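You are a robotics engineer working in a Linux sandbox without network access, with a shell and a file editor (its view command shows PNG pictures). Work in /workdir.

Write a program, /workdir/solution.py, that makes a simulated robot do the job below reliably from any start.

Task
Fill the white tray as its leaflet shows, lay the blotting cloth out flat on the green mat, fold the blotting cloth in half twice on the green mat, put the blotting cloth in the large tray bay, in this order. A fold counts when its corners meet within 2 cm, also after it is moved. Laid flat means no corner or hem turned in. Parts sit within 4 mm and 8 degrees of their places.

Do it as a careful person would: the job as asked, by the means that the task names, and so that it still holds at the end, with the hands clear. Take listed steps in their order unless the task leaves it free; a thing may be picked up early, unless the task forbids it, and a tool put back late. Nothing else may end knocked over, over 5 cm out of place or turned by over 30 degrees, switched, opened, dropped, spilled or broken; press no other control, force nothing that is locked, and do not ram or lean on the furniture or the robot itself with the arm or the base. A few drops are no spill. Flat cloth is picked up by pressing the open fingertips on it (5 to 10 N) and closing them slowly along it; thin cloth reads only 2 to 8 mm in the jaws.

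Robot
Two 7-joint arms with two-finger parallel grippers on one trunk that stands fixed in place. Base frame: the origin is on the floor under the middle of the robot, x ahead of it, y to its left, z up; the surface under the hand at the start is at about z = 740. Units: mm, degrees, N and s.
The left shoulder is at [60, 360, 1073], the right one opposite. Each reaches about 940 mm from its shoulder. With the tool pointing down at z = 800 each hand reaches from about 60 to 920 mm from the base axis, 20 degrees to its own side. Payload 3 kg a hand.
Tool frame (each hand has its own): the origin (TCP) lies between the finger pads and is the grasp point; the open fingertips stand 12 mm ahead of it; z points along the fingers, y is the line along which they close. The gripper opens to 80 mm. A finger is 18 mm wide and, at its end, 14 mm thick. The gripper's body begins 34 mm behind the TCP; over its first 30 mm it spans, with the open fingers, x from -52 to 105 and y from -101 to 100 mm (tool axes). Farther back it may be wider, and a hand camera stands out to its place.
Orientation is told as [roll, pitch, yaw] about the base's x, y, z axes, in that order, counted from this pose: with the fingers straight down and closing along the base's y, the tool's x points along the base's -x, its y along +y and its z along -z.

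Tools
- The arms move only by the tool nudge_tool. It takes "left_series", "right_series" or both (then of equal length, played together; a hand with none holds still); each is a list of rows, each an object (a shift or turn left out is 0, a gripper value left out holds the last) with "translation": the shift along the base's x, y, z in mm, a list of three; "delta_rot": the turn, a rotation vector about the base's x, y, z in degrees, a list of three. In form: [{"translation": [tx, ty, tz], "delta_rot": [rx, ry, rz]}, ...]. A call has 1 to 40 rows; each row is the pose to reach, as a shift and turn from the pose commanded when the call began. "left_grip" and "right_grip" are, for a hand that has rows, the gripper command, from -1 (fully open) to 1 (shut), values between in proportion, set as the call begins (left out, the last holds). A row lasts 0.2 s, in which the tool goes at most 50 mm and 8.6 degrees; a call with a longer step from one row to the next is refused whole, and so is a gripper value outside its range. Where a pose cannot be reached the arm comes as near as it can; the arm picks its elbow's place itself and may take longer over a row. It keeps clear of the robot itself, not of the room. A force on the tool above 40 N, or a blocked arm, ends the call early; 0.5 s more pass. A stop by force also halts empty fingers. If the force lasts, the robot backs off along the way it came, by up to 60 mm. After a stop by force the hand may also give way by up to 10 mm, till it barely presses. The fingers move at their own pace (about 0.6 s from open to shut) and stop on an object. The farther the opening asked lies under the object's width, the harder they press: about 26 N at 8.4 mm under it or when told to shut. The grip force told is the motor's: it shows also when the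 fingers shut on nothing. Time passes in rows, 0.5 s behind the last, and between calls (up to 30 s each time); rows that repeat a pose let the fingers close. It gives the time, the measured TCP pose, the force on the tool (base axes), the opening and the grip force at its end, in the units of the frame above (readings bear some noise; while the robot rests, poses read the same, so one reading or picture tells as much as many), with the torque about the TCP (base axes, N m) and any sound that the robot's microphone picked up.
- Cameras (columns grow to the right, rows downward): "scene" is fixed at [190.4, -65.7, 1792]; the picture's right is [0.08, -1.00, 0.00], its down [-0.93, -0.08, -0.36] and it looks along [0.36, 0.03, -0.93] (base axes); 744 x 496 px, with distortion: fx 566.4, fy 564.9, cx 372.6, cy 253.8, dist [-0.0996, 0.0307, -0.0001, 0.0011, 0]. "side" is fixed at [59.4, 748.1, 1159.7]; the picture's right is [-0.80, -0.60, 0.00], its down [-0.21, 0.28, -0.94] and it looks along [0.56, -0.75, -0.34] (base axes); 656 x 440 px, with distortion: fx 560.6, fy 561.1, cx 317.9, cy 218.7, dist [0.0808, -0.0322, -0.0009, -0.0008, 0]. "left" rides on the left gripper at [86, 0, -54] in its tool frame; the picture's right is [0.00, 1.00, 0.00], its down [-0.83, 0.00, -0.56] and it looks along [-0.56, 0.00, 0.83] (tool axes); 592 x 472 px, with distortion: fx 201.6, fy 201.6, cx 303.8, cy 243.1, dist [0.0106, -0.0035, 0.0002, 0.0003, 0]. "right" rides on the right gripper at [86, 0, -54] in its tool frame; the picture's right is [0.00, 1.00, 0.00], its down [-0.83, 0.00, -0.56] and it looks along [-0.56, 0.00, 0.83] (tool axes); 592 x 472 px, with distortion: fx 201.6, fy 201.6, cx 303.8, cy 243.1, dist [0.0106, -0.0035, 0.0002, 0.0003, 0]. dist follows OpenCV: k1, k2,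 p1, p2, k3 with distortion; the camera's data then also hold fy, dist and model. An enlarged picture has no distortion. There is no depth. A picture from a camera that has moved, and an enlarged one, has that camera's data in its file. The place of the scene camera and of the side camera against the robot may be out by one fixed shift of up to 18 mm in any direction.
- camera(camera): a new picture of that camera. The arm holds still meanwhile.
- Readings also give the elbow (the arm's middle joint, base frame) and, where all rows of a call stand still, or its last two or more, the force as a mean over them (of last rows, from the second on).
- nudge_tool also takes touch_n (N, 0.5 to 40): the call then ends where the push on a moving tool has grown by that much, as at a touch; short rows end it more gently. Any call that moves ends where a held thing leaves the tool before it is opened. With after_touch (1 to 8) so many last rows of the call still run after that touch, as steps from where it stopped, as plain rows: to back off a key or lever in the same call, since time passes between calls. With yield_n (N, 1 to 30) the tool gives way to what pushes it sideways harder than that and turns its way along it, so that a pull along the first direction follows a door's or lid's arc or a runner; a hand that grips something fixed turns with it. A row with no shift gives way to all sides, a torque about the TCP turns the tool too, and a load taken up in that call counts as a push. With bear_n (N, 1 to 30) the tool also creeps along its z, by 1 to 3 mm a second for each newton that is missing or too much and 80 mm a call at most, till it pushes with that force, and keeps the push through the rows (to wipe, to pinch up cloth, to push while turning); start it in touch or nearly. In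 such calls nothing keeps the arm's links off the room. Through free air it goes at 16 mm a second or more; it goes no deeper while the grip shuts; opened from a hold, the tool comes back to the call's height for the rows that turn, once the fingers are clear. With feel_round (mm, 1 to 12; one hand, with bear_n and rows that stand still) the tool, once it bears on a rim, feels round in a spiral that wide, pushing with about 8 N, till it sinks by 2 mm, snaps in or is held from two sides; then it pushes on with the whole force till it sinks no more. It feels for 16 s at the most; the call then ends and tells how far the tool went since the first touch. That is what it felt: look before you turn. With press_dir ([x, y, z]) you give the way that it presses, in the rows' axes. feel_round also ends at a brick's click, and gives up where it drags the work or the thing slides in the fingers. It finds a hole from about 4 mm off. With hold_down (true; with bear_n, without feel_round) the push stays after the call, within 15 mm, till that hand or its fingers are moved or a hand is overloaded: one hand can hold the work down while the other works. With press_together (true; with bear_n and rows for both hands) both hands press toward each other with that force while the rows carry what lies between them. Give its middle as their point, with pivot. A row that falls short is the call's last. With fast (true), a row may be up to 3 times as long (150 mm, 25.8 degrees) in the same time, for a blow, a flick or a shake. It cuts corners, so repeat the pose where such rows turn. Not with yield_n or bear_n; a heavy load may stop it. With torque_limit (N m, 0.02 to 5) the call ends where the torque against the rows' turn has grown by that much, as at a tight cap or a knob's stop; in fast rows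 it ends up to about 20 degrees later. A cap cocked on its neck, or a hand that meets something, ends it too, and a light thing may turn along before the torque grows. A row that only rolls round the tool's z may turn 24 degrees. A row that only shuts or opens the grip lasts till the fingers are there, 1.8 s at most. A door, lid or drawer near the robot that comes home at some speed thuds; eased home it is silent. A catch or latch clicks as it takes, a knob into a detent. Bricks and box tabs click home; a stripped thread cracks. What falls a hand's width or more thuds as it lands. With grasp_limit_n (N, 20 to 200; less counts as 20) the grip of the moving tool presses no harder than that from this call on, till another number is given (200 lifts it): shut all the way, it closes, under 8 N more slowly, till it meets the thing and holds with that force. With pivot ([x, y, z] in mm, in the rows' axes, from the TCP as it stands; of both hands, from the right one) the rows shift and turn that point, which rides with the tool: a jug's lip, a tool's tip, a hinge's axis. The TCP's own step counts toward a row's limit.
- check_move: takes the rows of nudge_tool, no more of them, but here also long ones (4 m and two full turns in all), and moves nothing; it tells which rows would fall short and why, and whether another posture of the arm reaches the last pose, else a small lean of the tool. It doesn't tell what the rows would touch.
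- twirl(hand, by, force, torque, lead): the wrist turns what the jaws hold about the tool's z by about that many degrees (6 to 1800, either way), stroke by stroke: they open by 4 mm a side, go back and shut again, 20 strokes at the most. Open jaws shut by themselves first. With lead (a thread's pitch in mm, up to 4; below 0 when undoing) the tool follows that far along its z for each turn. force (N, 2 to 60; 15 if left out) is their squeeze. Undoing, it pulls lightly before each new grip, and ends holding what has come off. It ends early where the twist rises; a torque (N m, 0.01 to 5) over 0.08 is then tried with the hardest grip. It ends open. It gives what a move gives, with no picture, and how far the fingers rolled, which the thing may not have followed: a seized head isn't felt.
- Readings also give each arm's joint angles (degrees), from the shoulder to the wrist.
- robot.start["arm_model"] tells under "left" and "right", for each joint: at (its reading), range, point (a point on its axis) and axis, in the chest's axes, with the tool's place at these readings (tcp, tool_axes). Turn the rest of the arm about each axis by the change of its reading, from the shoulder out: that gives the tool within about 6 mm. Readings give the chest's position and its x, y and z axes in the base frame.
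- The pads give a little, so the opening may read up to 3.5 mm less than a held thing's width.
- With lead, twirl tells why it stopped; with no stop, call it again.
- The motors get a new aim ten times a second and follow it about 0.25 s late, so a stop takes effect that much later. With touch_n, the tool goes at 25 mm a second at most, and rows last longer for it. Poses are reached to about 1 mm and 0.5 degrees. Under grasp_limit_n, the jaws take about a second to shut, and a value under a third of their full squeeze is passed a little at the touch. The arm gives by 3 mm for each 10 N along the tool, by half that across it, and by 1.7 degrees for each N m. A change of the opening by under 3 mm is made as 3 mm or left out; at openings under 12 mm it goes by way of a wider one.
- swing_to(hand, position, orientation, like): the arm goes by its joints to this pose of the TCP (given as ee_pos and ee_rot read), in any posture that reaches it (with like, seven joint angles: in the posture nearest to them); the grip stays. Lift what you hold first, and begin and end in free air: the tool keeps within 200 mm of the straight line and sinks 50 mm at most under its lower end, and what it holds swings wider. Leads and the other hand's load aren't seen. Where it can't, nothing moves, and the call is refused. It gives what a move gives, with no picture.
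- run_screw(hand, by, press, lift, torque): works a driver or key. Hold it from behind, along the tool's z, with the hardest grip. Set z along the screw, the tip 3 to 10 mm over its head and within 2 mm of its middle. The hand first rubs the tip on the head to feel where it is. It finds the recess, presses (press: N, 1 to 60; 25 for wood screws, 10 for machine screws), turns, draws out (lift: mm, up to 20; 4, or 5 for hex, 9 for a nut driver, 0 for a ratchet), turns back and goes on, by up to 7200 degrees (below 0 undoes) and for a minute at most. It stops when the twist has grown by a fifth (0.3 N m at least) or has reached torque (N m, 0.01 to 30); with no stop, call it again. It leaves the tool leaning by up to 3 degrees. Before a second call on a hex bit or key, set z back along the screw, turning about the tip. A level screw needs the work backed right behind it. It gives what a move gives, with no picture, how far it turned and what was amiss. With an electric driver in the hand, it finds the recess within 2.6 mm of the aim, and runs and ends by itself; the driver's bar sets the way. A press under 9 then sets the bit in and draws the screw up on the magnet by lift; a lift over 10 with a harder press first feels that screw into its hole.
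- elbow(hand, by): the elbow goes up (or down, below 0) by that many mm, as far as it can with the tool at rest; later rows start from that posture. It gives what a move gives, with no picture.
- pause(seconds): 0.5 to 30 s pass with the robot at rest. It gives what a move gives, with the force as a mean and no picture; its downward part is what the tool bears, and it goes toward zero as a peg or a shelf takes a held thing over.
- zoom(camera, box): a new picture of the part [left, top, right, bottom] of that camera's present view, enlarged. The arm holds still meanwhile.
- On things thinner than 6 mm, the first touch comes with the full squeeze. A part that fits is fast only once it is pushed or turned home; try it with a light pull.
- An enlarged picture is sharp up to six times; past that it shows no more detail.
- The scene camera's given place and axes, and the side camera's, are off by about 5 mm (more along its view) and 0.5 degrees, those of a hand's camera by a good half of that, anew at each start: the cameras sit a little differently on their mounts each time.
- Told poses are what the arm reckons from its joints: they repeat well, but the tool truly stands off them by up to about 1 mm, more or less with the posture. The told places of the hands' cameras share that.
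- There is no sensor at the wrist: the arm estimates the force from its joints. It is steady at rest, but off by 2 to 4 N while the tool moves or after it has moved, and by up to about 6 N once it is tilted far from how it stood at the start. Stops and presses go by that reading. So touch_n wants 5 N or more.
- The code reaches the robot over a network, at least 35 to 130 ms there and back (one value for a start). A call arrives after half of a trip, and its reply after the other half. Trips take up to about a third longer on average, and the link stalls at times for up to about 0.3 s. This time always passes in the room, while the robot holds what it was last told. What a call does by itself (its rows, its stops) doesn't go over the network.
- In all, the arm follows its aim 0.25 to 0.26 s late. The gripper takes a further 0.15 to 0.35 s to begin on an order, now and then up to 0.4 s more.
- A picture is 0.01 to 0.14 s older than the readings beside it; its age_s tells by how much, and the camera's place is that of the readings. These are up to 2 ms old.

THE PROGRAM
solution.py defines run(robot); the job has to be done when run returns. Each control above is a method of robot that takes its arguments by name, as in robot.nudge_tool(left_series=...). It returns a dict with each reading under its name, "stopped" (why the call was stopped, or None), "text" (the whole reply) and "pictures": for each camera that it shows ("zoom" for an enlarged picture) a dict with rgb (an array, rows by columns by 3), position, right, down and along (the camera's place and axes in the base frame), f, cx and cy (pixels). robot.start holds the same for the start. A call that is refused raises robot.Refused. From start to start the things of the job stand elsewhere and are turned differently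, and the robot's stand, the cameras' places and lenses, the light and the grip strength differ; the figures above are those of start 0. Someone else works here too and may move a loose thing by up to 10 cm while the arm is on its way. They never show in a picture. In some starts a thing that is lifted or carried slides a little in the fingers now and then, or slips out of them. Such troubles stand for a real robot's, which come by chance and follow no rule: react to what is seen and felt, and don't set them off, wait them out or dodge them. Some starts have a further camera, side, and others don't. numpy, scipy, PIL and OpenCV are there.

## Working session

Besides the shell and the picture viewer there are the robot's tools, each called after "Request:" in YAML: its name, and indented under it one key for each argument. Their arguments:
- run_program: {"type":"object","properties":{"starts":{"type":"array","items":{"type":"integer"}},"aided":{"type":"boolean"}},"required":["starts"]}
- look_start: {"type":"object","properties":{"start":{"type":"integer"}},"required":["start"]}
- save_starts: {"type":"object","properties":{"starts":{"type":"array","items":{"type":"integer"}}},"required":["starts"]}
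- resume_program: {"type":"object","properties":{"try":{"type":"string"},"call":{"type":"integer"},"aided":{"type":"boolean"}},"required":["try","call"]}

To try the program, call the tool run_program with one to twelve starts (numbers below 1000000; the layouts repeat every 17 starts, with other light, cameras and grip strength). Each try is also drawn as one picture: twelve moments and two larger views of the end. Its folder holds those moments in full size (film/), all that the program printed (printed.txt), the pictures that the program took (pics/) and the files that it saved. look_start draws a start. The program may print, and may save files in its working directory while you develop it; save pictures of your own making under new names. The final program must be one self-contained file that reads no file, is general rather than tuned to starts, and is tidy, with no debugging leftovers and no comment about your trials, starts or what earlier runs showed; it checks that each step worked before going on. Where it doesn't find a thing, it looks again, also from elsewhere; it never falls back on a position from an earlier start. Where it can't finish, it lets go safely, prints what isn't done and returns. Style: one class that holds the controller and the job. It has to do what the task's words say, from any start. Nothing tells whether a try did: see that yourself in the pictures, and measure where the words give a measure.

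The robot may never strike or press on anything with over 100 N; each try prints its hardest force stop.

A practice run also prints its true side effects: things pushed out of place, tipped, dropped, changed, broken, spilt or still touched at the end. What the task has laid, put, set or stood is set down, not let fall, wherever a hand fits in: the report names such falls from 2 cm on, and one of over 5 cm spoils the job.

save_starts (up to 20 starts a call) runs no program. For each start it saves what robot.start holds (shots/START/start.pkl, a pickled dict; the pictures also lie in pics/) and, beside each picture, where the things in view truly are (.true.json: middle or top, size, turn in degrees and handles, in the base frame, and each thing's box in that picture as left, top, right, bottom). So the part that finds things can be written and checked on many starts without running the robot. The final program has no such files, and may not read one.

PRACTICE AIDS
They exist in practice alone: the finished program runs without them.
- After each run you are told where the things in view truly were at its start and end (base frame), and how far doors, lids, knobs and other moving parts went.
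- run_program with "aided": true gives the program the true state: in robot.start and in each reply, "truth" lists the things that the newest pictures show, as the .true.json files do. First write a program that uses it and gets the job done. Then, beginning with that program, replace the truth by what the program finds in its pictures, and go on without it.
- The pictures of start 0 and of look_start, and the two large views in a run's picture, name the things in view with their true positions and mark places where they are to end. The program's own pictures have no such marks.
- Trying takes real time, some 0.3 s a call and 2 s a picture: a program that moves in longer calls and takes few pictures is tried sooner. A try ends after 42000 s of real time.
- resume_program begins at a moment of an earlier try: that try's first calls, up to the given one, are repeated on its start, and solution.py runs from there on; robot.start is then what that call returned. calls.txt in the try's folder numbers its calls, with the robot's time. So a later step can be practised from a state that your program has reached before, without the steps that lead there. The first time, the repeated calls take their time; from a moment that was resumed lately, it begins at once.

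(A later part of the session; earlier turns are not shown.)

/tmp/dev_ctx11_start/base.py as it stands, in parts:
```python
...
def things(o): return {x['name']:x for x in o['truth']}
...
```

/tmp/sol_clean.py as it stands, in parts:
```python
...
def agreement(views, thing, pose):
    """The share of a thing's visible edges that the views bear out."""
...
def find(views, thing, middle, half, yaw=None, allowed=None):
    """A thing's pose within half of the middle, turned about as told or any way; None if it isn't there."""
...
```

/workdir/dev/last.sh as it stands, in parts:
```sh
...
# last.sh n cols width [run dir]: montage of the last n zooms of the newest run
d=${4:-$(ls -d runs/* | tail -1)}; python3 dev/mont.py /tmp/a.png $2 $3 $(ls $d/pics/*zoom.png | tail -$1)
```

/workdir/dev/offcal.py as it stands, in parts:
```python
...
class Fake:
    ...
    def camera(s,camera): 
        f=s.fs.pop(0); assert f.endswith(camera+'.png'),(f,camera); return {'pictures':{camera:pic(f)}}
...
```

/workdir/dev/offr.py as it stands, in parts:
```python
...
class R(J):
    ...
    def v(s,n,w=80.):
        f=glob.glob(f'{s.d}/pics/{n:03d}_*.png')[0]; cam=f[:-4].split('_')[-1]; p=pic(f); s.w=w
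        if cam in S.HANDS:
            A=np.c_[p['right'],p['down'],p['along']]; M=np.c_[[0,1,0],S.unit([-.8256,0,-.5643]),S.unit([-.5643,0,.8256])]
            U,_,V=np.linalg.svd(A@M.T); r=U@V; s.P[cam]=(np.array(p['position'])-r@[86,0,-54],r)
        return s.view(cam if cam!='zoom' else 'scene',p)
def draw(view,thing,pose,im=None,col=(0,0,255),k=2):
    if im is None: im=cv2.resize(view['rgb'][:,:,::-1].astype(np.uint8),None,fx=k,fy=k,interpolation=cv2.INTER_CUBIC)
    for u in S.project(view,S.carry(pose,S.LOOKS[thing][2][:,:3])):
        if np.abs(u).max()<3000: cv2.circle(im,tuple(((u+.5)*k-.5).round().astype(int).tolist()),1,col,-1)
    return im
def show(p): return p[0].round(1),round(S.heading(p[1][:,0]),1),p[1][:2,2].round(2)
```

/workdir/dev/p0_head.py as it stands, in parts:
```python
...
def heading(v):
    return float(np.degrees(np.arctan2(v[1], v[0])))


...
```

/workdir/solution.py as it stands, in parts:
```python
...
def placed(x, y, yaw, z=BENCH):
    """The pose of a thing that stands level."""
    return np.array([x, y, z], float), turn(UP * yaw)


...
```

```bash
cd /workdir; ls runs | tail -14; ls runs/081_start122; cat runs/081_start122/printed.txt; grep -n "make_room" -A62 solution.py | sed -n 1,200p
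```

```text
080_start7
080_start9
081_start114
081_start115
081_start116
081_start117
081_start118
081_start119
081_start120
081_start121
081_start122
081_start123
081_start124
081_start125
calls.txt
film
film.png
pics
printed.txt
solution.py
Done: the tray is filled and the folded cloth lies in its large bay.
1096:    def make_room(self):
1097-        """Slide the tray a little where it leaves too little room for the work; True if it did."""
1098-        tray, home, mat = self.things["tray"], self.tray_home, self.things["mat"]
1099-        loose = np.vstack([self.obstacles("tray", *self.filled), self.cloth])[::3]
1100-        rim = rectangle(*TRAY_SIZE, 0, step=400)[:, :3]
1101-        pinches = self.line_grasp(*self.cloth_edge()).values()
1102-
1103-        def cost(pose):
1104-            free = local(mat, carry(pose, rim))[:, 1].min() + MAT_SIZE[1] / 2
1105-            gap = beyond_tray(pose, loose).min()
1106-            room = min(clearance(pinch, PINCH, carry(pose, FULL_TRAY)) for pinch in pinches)
1107-            shift, spin = norm(pose[0] - tray[0]), norm(turn_vector(pose[1] @ tray[1].T))
1108-            return (max(0, 318 - free) + 2 * max(0, 18 - gap) + 4 * max(0, 7 - room)
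1109-                    + 0.1 * shift + 0.3 * spin + 5 * (shift + spin > 0))
1110-
1111-        goals = [(home[0] + [dx, dy, 0], turn(UP * spin) @ home[1]) for dx in (0, -12, -24, 12)
1112-                 for dy in range(-44, 45, 4) for spin in range(-20, 21, 5) if np.hypot(dx, dy) < 45]
1113-        goal, options = min([tray] + goals, key=cost), []
1114-        if goal is tray:
1115-            return False
1116-        for (u, v, yaw), spin, hand in product(((0, 153, 0), (100, 60, 90), (-100, 60, 90)), (0, 180), HANDS):
1117-            hold = np.array([u, v, TIP + 6.5]), tool_rot(yaw + spin)
1118-            start, end = chain(tray, hold), chain(goal, hold)
1119-            options.append((self.strain(hand, start) + self.strain(hand, end) - 0.05 * norm(end[0] - start[0])
1120-                            + max(0, 5 - self.room(start, 24, self.obstacles("tray"))), hand, hold))
1121-        _, hand, hold = min(options, key=lambda option: option[0])
1122-        if self.lower(hand, self.hover(hand, "tray", chain(tray, hold), 24, 70)) > 3:
1123-            raise RuntimeError("the fingers did not get over the tray's wall")
1124-        self.grip([hand], 0)
1125-        self.move({hand: chain(goal, hold)}, 6)
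1126-        self.grip([hand], 24, 3)
1127-        self.shift([hand], UP * 45, 15)
1128-        self.remember("tray", goal)
1129-        self.tray_home = home
1130-        return True
1131-
1132-    def fill_tray(self):
1133-        """Bring the parts to their places in their order, looking at all of them again after every move."""
1134-        for count in range(20):
1135-            self.survey("tray", "leaflet", "rest", *PLACES)
1136-            self.filled = list(takewhile(partial(self.in_place, strict=count < 9), PLACES))
1137-            if len(self.filled) == len(PLACES):
1138-                return
1139-            self.attempt(self.fetch, list(PLACES)[len(self.filled)])
1140-        raise RuntimeError("the parts did not come to sit in their places")
1141-
1142-    # ---------------------------------------------------------------- holding cloth
1143-
1144-    def tips(self, hand, point, yaw, opening=0.0, lean=(0.0, 0.0)):
1145-        """The pose that puts the fingertips at a point, leaning outward if the reach demands it."""
1146-        rot = self.leaned(hand, point + UP * TIP, yaw, lean, spare=8.0)[1]
1147-        tcp = point - TIP * rot[:, 2]
1148-        return tcp + UP * (point[2] - lowest((tcp, rot), opening)[0]), rot
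1149-
1150-    def level_tips(self, hand, point, yaw, opening):
1151-        """As tips, but with both fingertips at one height: the hand leans only across its jaws."""
1152-        for pitch in sorted(range(-30, 31, 2), key=abs):
1153-            rot = tool_rot(yaw, pitch * toward(yaw)[:2])
1154-            tcp = point - TIP * rot[:, 2]
1155-            pose = tcp + UP * (point[2] - lowest((tcp, rot), opening)[0]), rot
1156-            if self.spare_reach(hand, pose) > 4:
1157-                break
1158-        return pose
--
1570:        if self.make_room():
1571-            self.fill_tray()
1572-            self.see_cloth()
1573-        right, left, inset = self.cloth_edge()
1574-        self.lay_out(self.lift_edge(right, left, inset), inset > 0)
1575-        self.draw_onto_mat()
1576-
1577-    def stow_cloth(self):
1578-        """Lay the cloth out, fold it twice and put it away, choosing each step by how the cloth lies."""
1579-        steps = self.spread_cloth, self.fold_across, self.fold_over, self.put_away
1580-        self.see_cloth()
1581-        for _ in range(9):
1582-            self.attempt(steps[self.stage])
1583-            self.see_cloth(carry(self.things["tray"], [*BAY, 0]) if self.stage == 3 else self.cloth_place())
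1584-            seen = self.cloth_stage()
1585-            self.stage = seen if seen <= self.stage + 1 else 0
1586-            if self.stage == len(steps):
1587-                return
1588-        raise RuntimeError("the cloth did not lie as it should")
1589-
1590-    def run(self):
1591-        try:
1592-            self.calibrate()
1593-            self.survey("tray", "leaflet", "rest", *PLACES)
1594-            self.see_cloth()
1595:            self.attempt(self.make_room)
1596-            self.fill_tray()
1597-            self.stow_cloth()
1598-            self.fill_tray()
1599-        except self.troubles as trouble:
1600-            with suppress(*self.troubles):
1601-                self.let_go()
1602-            left = [f"put the {part} in the tray" for part in PLACES if part not in self.filled]
1603-            print(f"Stopped: {trouble}. Not done: {', '.join(left + CLOTH_STEPS[self.stage:])}.")
1604-        else:
1605-            print("Done: the tray is filled and the folded cloth lies in its large bay.")
1606-
1607-
1608-def run(robot):
1609-    Job(robot).run()
```

```bash
cd /workdir; cat dev/offr.py; cat dev/mont.py; cut -c1-170 runs/081_start122/calls.txt | head -150
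```

```text
import sys; sys.path.insert(0,'/workdir/dev')
from offcal import *
import os
class R(J):
    def __init__(s,run):
        s.d='/workdir/runs/'+run; J.__init__(s,s.d); s.w=80.; c='/tmp/cal_'+run+'.pkl'
        if os.path.exists(c): s.errors,s.white,s.things=pickle.load(open(c,'rb'))
        else: s.calibrate(); pickle.dump((s.errors,s.white,s.things),open(c,'wb'))
        s.filled=[]; s.tray_home=s.things['tray'][:]
    def width(s,h): return s.w
    def v(s,n,w=80.):
        f=glob.glob(f'{s.d}/pics/{n:03d}_*.png')[0]; cam=f[:-4].split('_')[-1]; p=pic(f); s.w=w
        if cam in S.HANDS:
            A=np.c_[p['right'],p['down'],p['along']]; M=np.c_[[0,1,0],S.unit([-.8256,0,-.5643]),S.unit([-.5643,0,.8256])]
            U,_,V=np.linalg.svd(A@M.T); r=U@V; s.P[cam]=(np.array(p['position'])-r@[86,0,-54],r)
        return s.view(cam if cam!='zoom' else 'scene',p)
def draw(view,thing,pose,im=None,col=(0,0,255),k=2):
    if im is None: im=cv2.resize(view['rgb'][:,:,::-1].astype(np.uint8),None,fx=k,fy=k,interpolation=cv2.INTER_CUBIC)
    for u in S.project(view,S.carry(pose,S.LOOKS[thing][2][:,:3])):
        if np.abs(u).max()<3000: cv2.circle(im,tuple(((u+.5)*k-.5).round().astype(int).tolist()),1,col,-1)
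    return im
def show(p): return p[0].round(1),round(S.heading(p[1][:,0]),1),p[1][:2,2].round(2)
import sys,cv2,numpy as np
# mont.py out cols width files...
out,cols,w=sys.argv[1],int(sys.argv[2]),int(sys.argv[3]); fs=sys.argv[4:]
ims=[]
for f in fs:
    im=cv2.imread(f); im=cv2.resize(im,(w,int(im.shape[0]*w/im.shape[1])),interpolation=cv2.INTER_AREA if w<im.shape[1] else cv2.INTER_CUBIC)
    cv2.putText(im,f.split('/')[-1][:-4][:24],(3,14),0,.45,(0,0,255),1); ims.append(im)
h=max(i.shape[0] for i in ims)
ims=[np.pad(i,((0,h-i.shape[0]),(0,0),(0,0))) for i in ims]
while len(ims)%cols: ims.append(ims[0]*0)
cv2.imwrite(out,np.vstack([np.hstack(ims[i:i+cols]) for i in range(0,len(ims),cols)]))
1 3.1 s nudge_tool
2 3.2 s camera
3 7.0 s nudge_tool
4 7.0 s camera
5 10.0 s nudge_tool
6 10.1 s camera
7 12.9 s nudge_tool
8 13.0 s camera
9 16.5 s nudge_tool
10 19.1 s nudge_tool
11 19.2 s camera
12 24.2 s nudge_tool
13 24.3 s camera
14 27.1 s nudge_tool
15 27.2 s camera
16 29.7 s nudge_tool
17 29.8 s camera
18 31.6 s nudge_tool
19 34.1 s swing_to
20 34.3 s zoom
21 34.4 s zoom
22 39.4 s zoom
23 39.5 s zoom
24 39.6 s zoom
25 39.7 s zoom
26 49.1 s nudge_tool
27 49.2 s camera
28 62.5 s nudge_tool
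29 62.5 s zoom
30 62.8 s zoom
31 62.9 s zoom
32 63.0 s zoom
33 69.6 s nudge_tool
34 69.6 s camera
35 71.1 s nudge_tool
36 72.9 s nudge_tool
37 74.0 s nudge_tool
38 76.4 s nudge_tool
39 77.8 s nudge_tool
40 79.0 s nudge_tool
41 84.8 s nudge_tool
42 91.2 s swing_to
43 91.3 s zoom
44 91.4 s zoom
45 91.5 s zoom
46 91.5 s zoom
47 95.5 s nudge_tool
48 95.6 s camera
49 97.6 s nudge_tool
50 97.7 s camera
51 102.0 s nudge_tool
52 102.1 s camera
53 110.0 s nudge_tool
54 115.0 s nudge_tool
55 115.1 s camera
56 116.3 s nudge_tool
57 118.0 s nudge_tool
58 119.2 s nudge_tool
59 120.6 s nudge_tool
60 127.2 s nudge_tool
61 128.0 s nudge_tool
62 129.0 s nudge_tool
63 130.9 s nudge_tool
64 132.4 s nudge_tool
65 133.8 s nudge_tool
66 136.4 s nudge_tool
67 136.5 s zoom
68 136.5 s zoom
69 136.6 s zoom
70 136.7 s zoom
71 139.9 s nudge_tool
72 140.0 s camera
73 143.9 s nudge_tool
74 144.0 s camera
75 145.2 s nudge_tool
76 146.9 s nudge_tool
77 148.6 s nudge_tool
78 150.0 s nudge_tool
79 154.6 s nudge_tool
80 154.7 s camera
81 155.5 s nudge_tool
82 156.5 s nudge_tool
83 158.2 s nudge_tool
84 159.8 s nudge_tool
85 161.2 s nudge_tool
86 166.2 s nudge_tool
87 172.2 s swing_to
88 172.3 s zoom
89 172.4 s zoom
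90 172.4 s zoom
91 172.5 s zoom
92 176.4 s nudge_tool
93 176.4 s camera
94 182.8 s nudge_tool
95 182.9 s camera
96 184.1 s nudge_tool
97 185.8 s nudge_tool
98 187.7 s nudge_tool
99 189.1 s nudge_tool
100 194.9 s nudge_tool
101 195.0 s camera
102 195.8 s nudge_tool
103 196.8 s nudge_tool
104 198.6 s nudge_tool
105 200.1 s nudge_tool
106 201.5 s nudge_tool
107 204.6 s nudge_tool
108 205.8 s nudge_tool
109 207.6 s nudge_tool
110 209.3 s nudge_tool
111 210.9 s nudge_tool
112 212.2 s nudge_tool
113 216.8 s nudge_tool
114 216.9 s zoom
115 217.0 s zoom
116 217.1 s zoom
117 217.1 s zoom
118 221.2 s nudge_tool
119 221.2 s camera
120 224.8 s nudge_tool
121 226.8 s swing_to
122 230.3 s nudge_tool
123 230.3 s camera
124 233.9 s nudge_tool
125 234.0 s camera
126 236.0 s nudge_tool
127 236.1 s camera
128 237.2 s nudge_tool
129 239.4 s nudge_tool
130 240.5 s nudge_tool
131 241.9 s nudge_tool
132 248.2 s nudge_tool
133 248.2 s camera
134 249.1 s nudge_tool
135 250.1 s nudge_tool
136 252.1 s nudge_tool
137 253.7 s nudge_tool
138 255.1 s nudge_tool
139 259.2 s nudge_tool
140 261.3 s swing_to
141 261.4 s zoom
142 261.4 s zoom
143 261.5 s zoom
144 261.6 s zoom
145 265.6 s nudge_tool
146 265.7 s camera
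147 269.1 s nudge_tool
148 271.2 s swing_to
149 271.3 s zoom
150 271.3 s zoom
```

```bash
cd /workdir; ls runs/081_start122/pics/*.png | xargs -n1 basename | tr '\n' ' '; echo; ls runs/081_start122/film; grep -n "tray_home" solution.py; grep -n "def survey" -A45 solution.py; grep -n "def remember" -A12 solution.py; grep -n "def still_there" -A40 solution.py
```

```text
000_left.png 000_right.png 000_scene.png 000_side.png 002_scene.png 004_left.png 007_left.png 009_left.png 013_right.png 016_right.png 018_right.png 021_right.png 024_zoom.png 025_zoom.png 026_zoom.png 028_zoom.png 029_zoom.png 030_zoom.png 033_left.png 036_zoom.png 037_zoom.png 038_zoom.png 039_zoom.png 042_left.png 054_zoom.png 055_zoom.png 056_zoom.png 057_zoom.png 059_left.png 062_left.png 064_left.png 068_right.png 083_zoom.png 084_zoom.png 085_zoom.png 086_zoom.png 088_left.png 091_left.png 098_left.png 107_zoom.png 108_zoom.png 109_zoom.png 110_zoom.png 113_left.png 115_left.png 122_left.png 137_zoom.png 138_zoom.png 139_zoom.png 140_zoom.png 143_left.png 147_right.png 150_right.png 152_right.png 159_right.png 168_zoom.png 169_zoom.png 170_zoom.png 171_zoom.png 173_left.png 176_zoom.png 177_zoom.png 178_zoom.png 179_zoom.png 182_left.png 191_zoom.png 192_zoom.png 193_zoom.png 194_zoom.png 196_left.png 199_zoom.png 200_zoom.png 201_zoom.png 202_zoom.png 206_right.png 207_left.png 235_zoom.png 236_zoom.png 240_right.png 241_left.png 250_zoom.png 252_right.png 286_zoom.png 289_right.png 299_right.png 321_zoom.png 322_zoom.png 323_zoom.png 324_zoom.png 325_zoom.png 327_left.png 
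00_0s.png
01_24s.png
02_62s.png
03_85s.png
04_116s.png
05_155s.png
06_196s.png
07_248s.png
08_311s.png
09_369s.png
10_455s.png
11_553s.png
716:                self.errors, self.things, self.tray_home = errors, poses, poses["tray"]
757:                self.tray_home = pose
1098:        tray, home, mat = self.things["tray"], self.tray_home, self.things["mat"]
1129:        self.tray_home = home
1528:        self.overview, self.tray_home, self.cloth, self.rest_shifted = None, None, None, False
742:    def survey(self, *names):
743-        """Take new pictures of the bench and find these things anew."""
744-        self.park()
745-        self.scene = self.zoom(carry(self.things["mat"], WORK_MIDDLE), WORK_HALF, tiles=2)
746-        for thing in names:
747-            pose = next((pose for pose in self.sightings(thing) if pose is not None), None)
748-            if pose is None:
749-                raise RuntimeError(f"the {thing} was not found")
750-            self.remember(thing, pose)
751-
752-    def remember(self, thing, pose):
753-        """Note a thing's pose; what has been put in the tray goes with it."""
754-        tray = self.things["tray"]
755-        if thing == "tray":
756-            if norm(pose[0] - tray[0]) > 15:
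757-                self.tray_home = pose
758-            for part in self.filled:
759-                self.things[part] = chain(pose, chain(inverse(tray), self.things[part]))
760-        if thing in ("tray", "plate", "cup"):
761-            raised = thing != "tray" and beyond_tray(tray, pose[0]) == 0
762-            pose = placed(*pose[0][:2], heading(pose[1][:, 0]), BENCH + TRAY_FLOOR * raised)
763-        self.things[thing] = pose
764-
765-    def still_there(self, view, thing):
766-        """Take a thing's pose from a hand's view; False if it is not where it was thought to be."""
767-        before = self.things[thing]
768-        if thing == "tray":
769-            cloth = cv2.dilate((shade(view, "teal") > 0.35).astype(np.uint8), np.ones((3, 3), np.uint8))
770-            view = hiding(view, [carry(self.things[part], SOLIDS[part]) for part in ("plate", "cup")])
771-            view["hidden"] |= cloth > 0
772-        pose = fit([view], thing, before, leeway=(0.3 * (thing == "tray"), 0, 0))
773-        if thing in ("plate", "cup") and agreement([view], thing, pose) < 0.62:
774-            pose = fit([view], thing, pose, (8, 5, 2.5, 1.5), leeway=(4, 6, 6) if thing == "plate" else (3, 0, 0))
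775-        if agreement([view], thing, pose) < 0.42:
776-            pose = find([view], thing, before[0], 125, heading(before[1][:, 0]), partial(self.may_lie, thing))
777-            if pose is None:
778-                raise RuntimeError(f"the {thing} was lost from sight")
779-        self.remember(thing, pose)
780-        return norm((pose[0] - before[0])[:2]) < 7
781-
782-    def measure_brush(self):
783-        """The brush may rest on other things: views from two sides give its height and slope."""
784-        pose = self.things["brush"]
785-        hand = "left" if pose[0][1] > -20 else "right"
786-        side = 1 if hand == "left" else -1
787-        foot = at_height(carry(pose, [-25, 0, 0]), BENCH)
752:    def remember(self, thing, pose):
753-        """Note a thing's pose; what has been put in the tray goes with it."""
754-        tray = self.things["tray"]
755-        if thing == "tray":
756-            if norm(pose[0] - tray[0]) > 15:
757-                self.tray_home = pose
758-            for part in self.filled:
759-                self.things[part] = chain(pose, chain(inverse(tray), self.things[part]))
760-        if thing in ("tray", "plate", "cup"):
761-            raised = thing != "tray" and beyond_tray(tray, pose[0]) == 0
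762-            pose = placed(*pose[0][:2], heading(pose[1][:, 0]), BENCH + TRAY_FLOOR * raised)
763-        self.things[thing] = pose
764-
765:    def still_there(self, view, thing):
766-        """Take a thing's pose from a hand's view; False if it is not where it was thought to be."""
767-        before = self.things[thing]
768-        if thing == "tray":
769-            cloth = cv2.dilate((shade(view, "teal") > 0.35).astype(np.uint8), np.ones((3, 3), np.uint8))
770-            view = hiding(view, [carry(self.things[part], SOLIDS[part]) for part in ("plate", "cup")])
771-            view["hidden"] |= cloth > 0
772-        pose = fit([view], thing, before, leeway=(0.3 * (thing == "tray"), 0, 0))
773-        if thing in ("plate", "cup") and agreement([view], thing, pose) < 0.62:
774-            pose = fit([view], thing, pose, (8, 5, 2.5, 1.5), leeway=(4, 6, 6) if thing == "plate" else (3, 0, 0))
775-        if agreement([view], thing, pose) < 0.42:
776-            pose = find([view], thing, before[0], 125, heading(before[1][:, 0]), partial(self.may_lie, thing))
777-            if pose is None:
778-                raise RuntimeError(f"the {thing} was lost from sight")
779-        self.remember(thing, pose)
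780-        return norm((pose[0] - before[0])[:2]) < 7
781-
782-    def measure_brush(self):
783-        """The brush may rest on other things: views from two sides give its height and slope."""
784-        pose = self.things["brush"]
785-        hand = "left" if pose[0][1] > -20 else "right"
786-        side = 1 if hand == "left" else -1
787-        foot = at_height(carry(pose, [-25, 0, 0]), BENCH)
788-        aside = 140 * side * (side * pose[1][0, 0] * pose[1][1, 0] > 0.2)
789-        views = [self.look_from(hand, foot + [-60, aside, 100]), self.look_from(hand, foot + [-15, 0, 140], -90 * side)]
790-        for reaches in ((14, 8, 4, 2), (4, 2, 1.5)):
791-            pose = tip_first(views, fit(views + self.scene, "brush", pose, reaches, leeway=(12, 0, 6)))
792-        if sum(agreement([view], "brush", pose) for view in views) < 0.75:
793-            raise RuntimeError("the brush was lost from sight")
794-        self.things["brush"] = pose
795-
796-    def see_cloth(self, middle=None):
797-        """The cloth's outline, sought near the middle if one is given and else on the whole bench."""
798-        self.park()
799-        outline = None if middle is None else cloth_outline(self.zoom(middle, 210), middle, 260)
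800-        if outline is None or np.abs(outline - middle).max() > 200:
801-            self.survey("tray")
802-            middle = carry(self.things["mat"], WORK_MIDDLE)
803-            outline = cloth_outline(self.scene, middle, WORK_HALF)
804-        for spot in carry(self.things["mat"], [[0, 550, 0], [0, 0, 0], [0, 280, 0]]):
805-            if outline is None:
```

View /workdir/runs/081_start122/film.png

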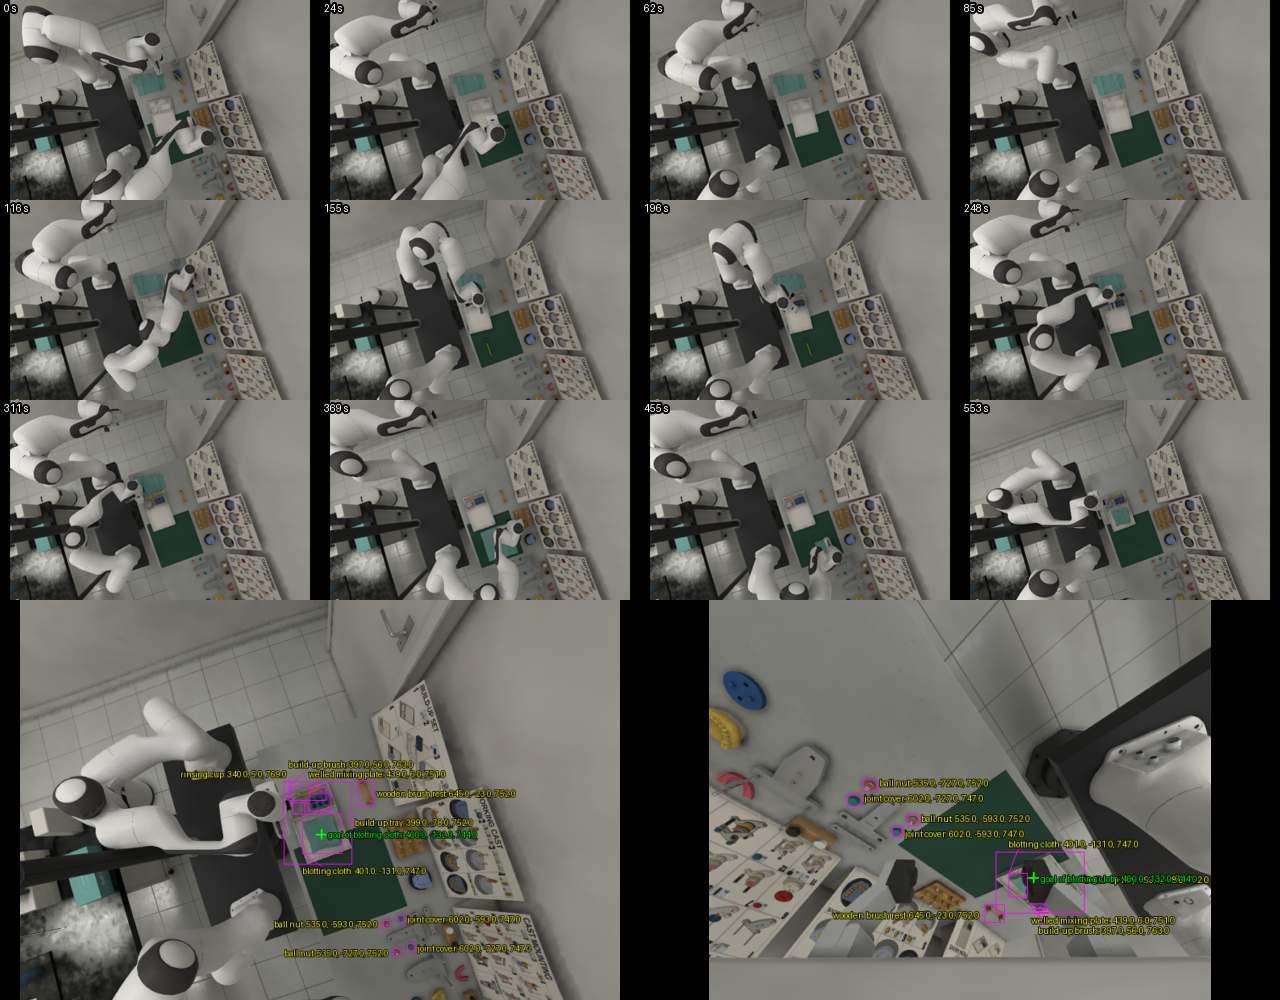

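```bash
cd /workdir; cat > /tmp/tr122.py <<'E'
import sys; sys.path.insert(0,'/workdir/dev')
from offr import *
r=R('081_start122')
print('calib',show(r.things['tray']),'mat',show(r.things['mat']))
p=r.things['tray']
for grp in ([24,25,26,28],[36,37,38,39],[54,55,56,57],[83,84,85,86],[107,108,109,110],[137,138,139,140],[168,169,170,171],[176,177,178,179],[191,192,193,194],[199,200,201,202],[322,323,324,325]):
    try:
        vs=[r.v(n) for n in grp]
        q=S.find(vs,'tray',p[0],125,S.heading(p[1][:,0]),lambda *a:True)
        print(grp,None if q is None else show(q), None if q is None else round(S.agreement(vs,'tray',q),2))
        if q is not None: p=q
    except Exception as e: print(grp,repr(e))
E
python3 /tmp/tr122.py
```

```text
calib (array([ 418.6, -138.8,  740. ]), 174.6, array([0., 0.])) mat (array([ 455.8, -354.8,  740. ]), 0.1, array([-0.,  0.]))
[24, 25, 26, 28] (array([ 418.6, -138.8,  740. ]), 174.6, array([0., 0.])) 1.0
[36, 37, 38, 39] (array([ 418.6, -138.9,  740. ]), 174.6, array([0., 0.])) 1.0
[54, 55, 56, 57] (array([378.1, -93.5, 740. ]), 175.0, array([-0.,  0.])) 1.0
[83, 84, 85, 86] (array([378.1, -93.5, 740. ]), 175.0, array([-0.,  0.])) 1.0
[107, 108, 109, 110] (array([378.3, -95.1, 740. ]), 175.0, array([-0.,  0.])) 0.98
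[137, 138, 139, 140] (array([378.4, -95.3, 740. ]), 175.0, array([-0.,  0.])) 0.98
[168, 169, 170, 171] (array([378.4, -95.2, 740. ]), 175.0, array([-0.,  0.])) 0.98
[176, 177, 178, 179] (array([378.4, -95.2, 740. ]), 175.0, array([-0.,  0.])) 0.98
[191, 192, 193, 194] (array([399.3, -77.7, 740. ]), -179.4, array([-0.,  0.])) 0.98
[199, 200, 201, 202] (array([399.3, -77.7, 740. ]), -179.4, array([-0.,  0.])) 0.98
[322, 323, 324, 325] (array([399.4, -77.7, 740. ]), -179.4, array([-0.,  0.])) 0.98
```

```bash
cd /workdir; cat > /tmp/tr122b.py <<'E'
import sys; sys.path.insert(0,'/workdir/dev')
from offr import *
r=R('081_start122')
p=r.things['tray']; ims=[]
for n,w in ((33,80),(42,24),(59,80),(173,80),(182,24),(196,80)):
    v=r.v(n,w)
    q=S.find([v],'tray',p[0],125,S.heading(p[1][:,0]),lambda *a:True)
    print(n,'hand',r.P['left'][0].round(),None if q is None else (show(q), round(S.agreement([v],'tray',q),2)))
    if n in (42,182):
        im=draw(v,'tray',r.things['tray'] if n==42 else S.placed(378.4,-95.2,175.,740.),col=(0,0,255),k=1.5)
        if q is not None: draw(v,'tray',q,im,(0,255,0),1.5)
        ims.append(im)
cv2.imwrite('/tmp/a.png',np.hstack(ims))
E
python3 /tmp/tr122b.py; grep -n "def hover" -A22 solution.py; grep -n "def attempt" -A16 solution.py; ls shots | tr '\n' ' '
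```

```text
33 hand [564. 215. 922.] None
42 hand [ 511. -208.  810.] ((array([ 412.8, -134.7,  740. ]), 174.3, array([-0.,  0.])), np.float64(0.91))
59 hand [623. 292. 923.] None
173 hand [265.  -7. 922.] ((array([377.8, -95.1, 740. ]), 175.0, array([-0., -0.])), np.float64(0.95))
182 hand [ 365. -248.  810.] ((array([377.7, -95.9, 740. ]), 174.8, array([-0.,  0.])), np.float64(0.61))
196 hand [276.   5. 922.] ((array([397.8, -77.4, 740. ]), -179.4, array([ 0., -0.])), np.float64(0.93))
920:    def hover(self, hand, thing, pose, opening, height):
921-        """Stand over a pose at a thing and look; returns the pose set right by what the hand sees."""
922-        fixed = chain(inverse(self.things[thing]), pose)
923-        self.park([other(hand)])
924-        self.travel({hand: (at_height(pose[0], BENCH + height), pose[1])}, opening=opening)
925-        if not self.still_there(self.look(hand), thing):
926-            raise RuntimeError(f"the {thing} has been moved")
927-        return pose if thing == "brush" else chain(self.things[thing], fixed)
928-
929-    def lower(self, hand, pose):
930-        """Go down to a pose, gently at the end; returns how far short of it something stopped the hand."""
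931-        if self.move({hand: [(at_height(pose[0], self.aim[hand][0][2]), pose[1]), (pose[0] + UP * 22, pose[1])]}, 14):
932-            self.move({hand: pose}, 4, touch_n=7)
933-        return self.pose(hand)[0][2] - pose[0][2]
934-
935-    def holds(self, hand, thing):
936-        return -5 < self.width(hand) - JAWS[thing][0] < 3.5
937-
938-    def carry_part(self, hand, thing, held, goal):
939-        """Carry a part to a pose of the gripper, as low as the things in the way allow."""
940-        start, points = self.aim[hand], self.obstacles(thing)
941-        low, high = SOLIDS[thing].min(axis=0) - 10, SOLIDS[thing].max(axis=0) + [10, 10, 100]
942-        shares = np.linspace(0, 1, 17)
1546:    def attempt(self, step, *arguments):
1547-        """Try a step; where it goes wrong, say so and let go."""
1548-        try:
1549-            return step(*arguments)
1550-        except self.troubles as trouble:
1551-            print(f"Trying again: {trouble}.")
1552-            self.let_go()
1553-            return None
1554-
1555-    def cloth_stage(self):
1556-        """What the cloth's outline shows: 1 flat, 2 folded once, 3 folded twice, 4 in the bay, 0 none of these."""
1557-        corners = np.array(self.corners(self.cloth))
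1558-        sides = np.linalg.norm(corners - np.roll(corners, -1, axis=0), axis=1)
1559-        if (np.abs(local(self.things["tray"], self.cloth)[:, :2] - BAY) < np.divide(BAY_SIZE, 2) + 5).all():
1560-            return 4
1561-        if (np.abs(local(self.things["mat"], self.cloth)[:, :2]) > np.divide(MAT_SIZE, 2) + 5).any():
1562-            return 0
0 1 10 11 12 13 14 15 16 2 3 4 5 6 7 8 9 
```

View /tmp/a.png

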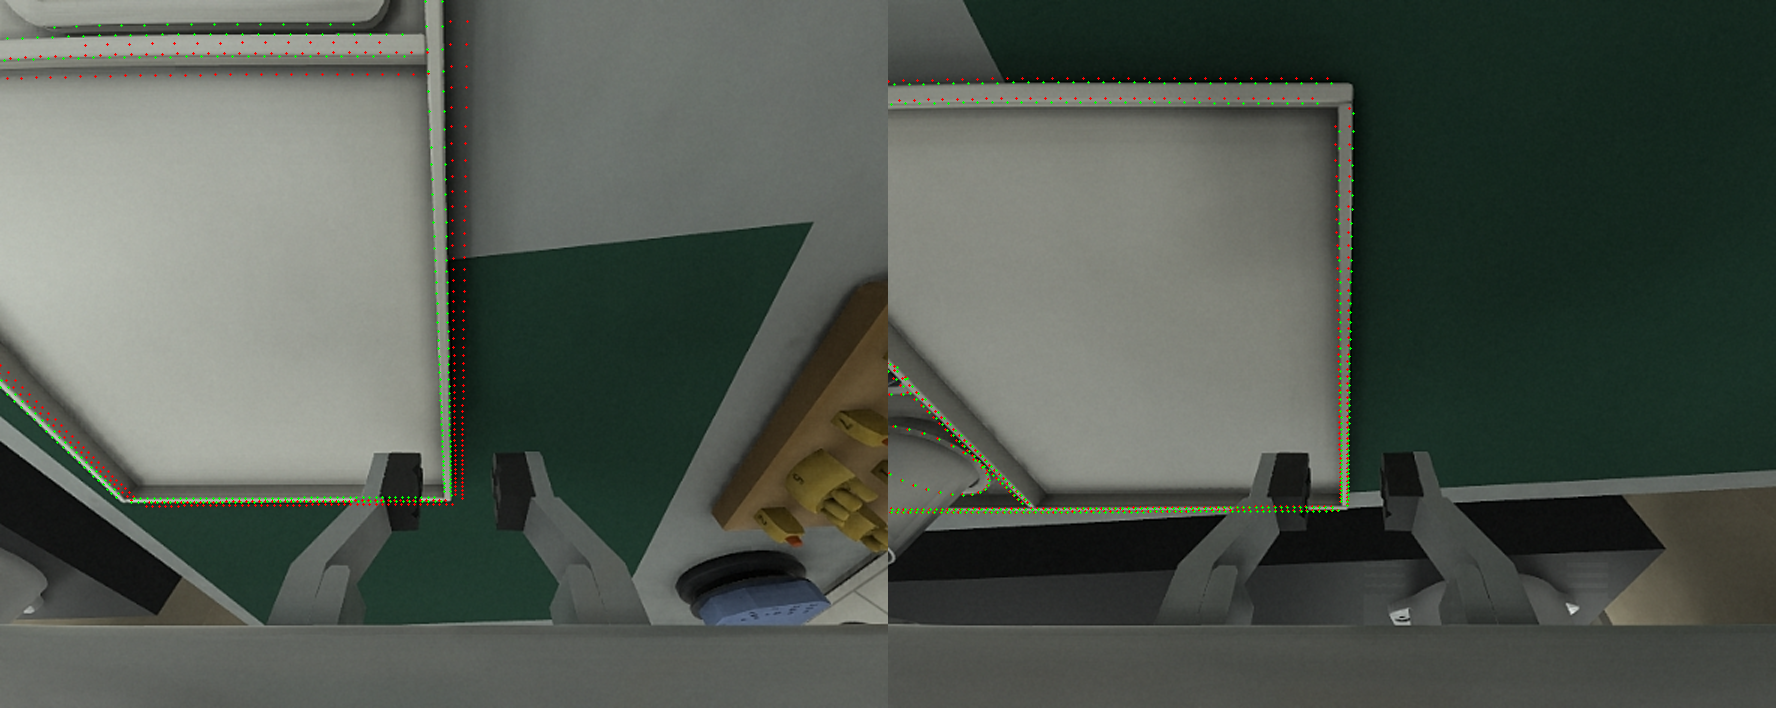

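```bash
cd /workdir; cp -r dev dev_bak_ctx16
cat > solution.py <<'E'
def run(robot):
    for _ in range(5):
        r = robot.camera(camera="scene")
        t = r["truth"]
        t = t if isinstance(t, list) else t.get("things", t)
        print([x for x in t if "tray" in str(x)[:80]] if isinstance(t, list) else {k: v for k, v in t.items() if "tray" in k})
        r = robot.pause(seconds=0.5)
        print(r["time_s"], r["left_ee_pos"], r["left_width"])
E
```

```text
(no output)
```

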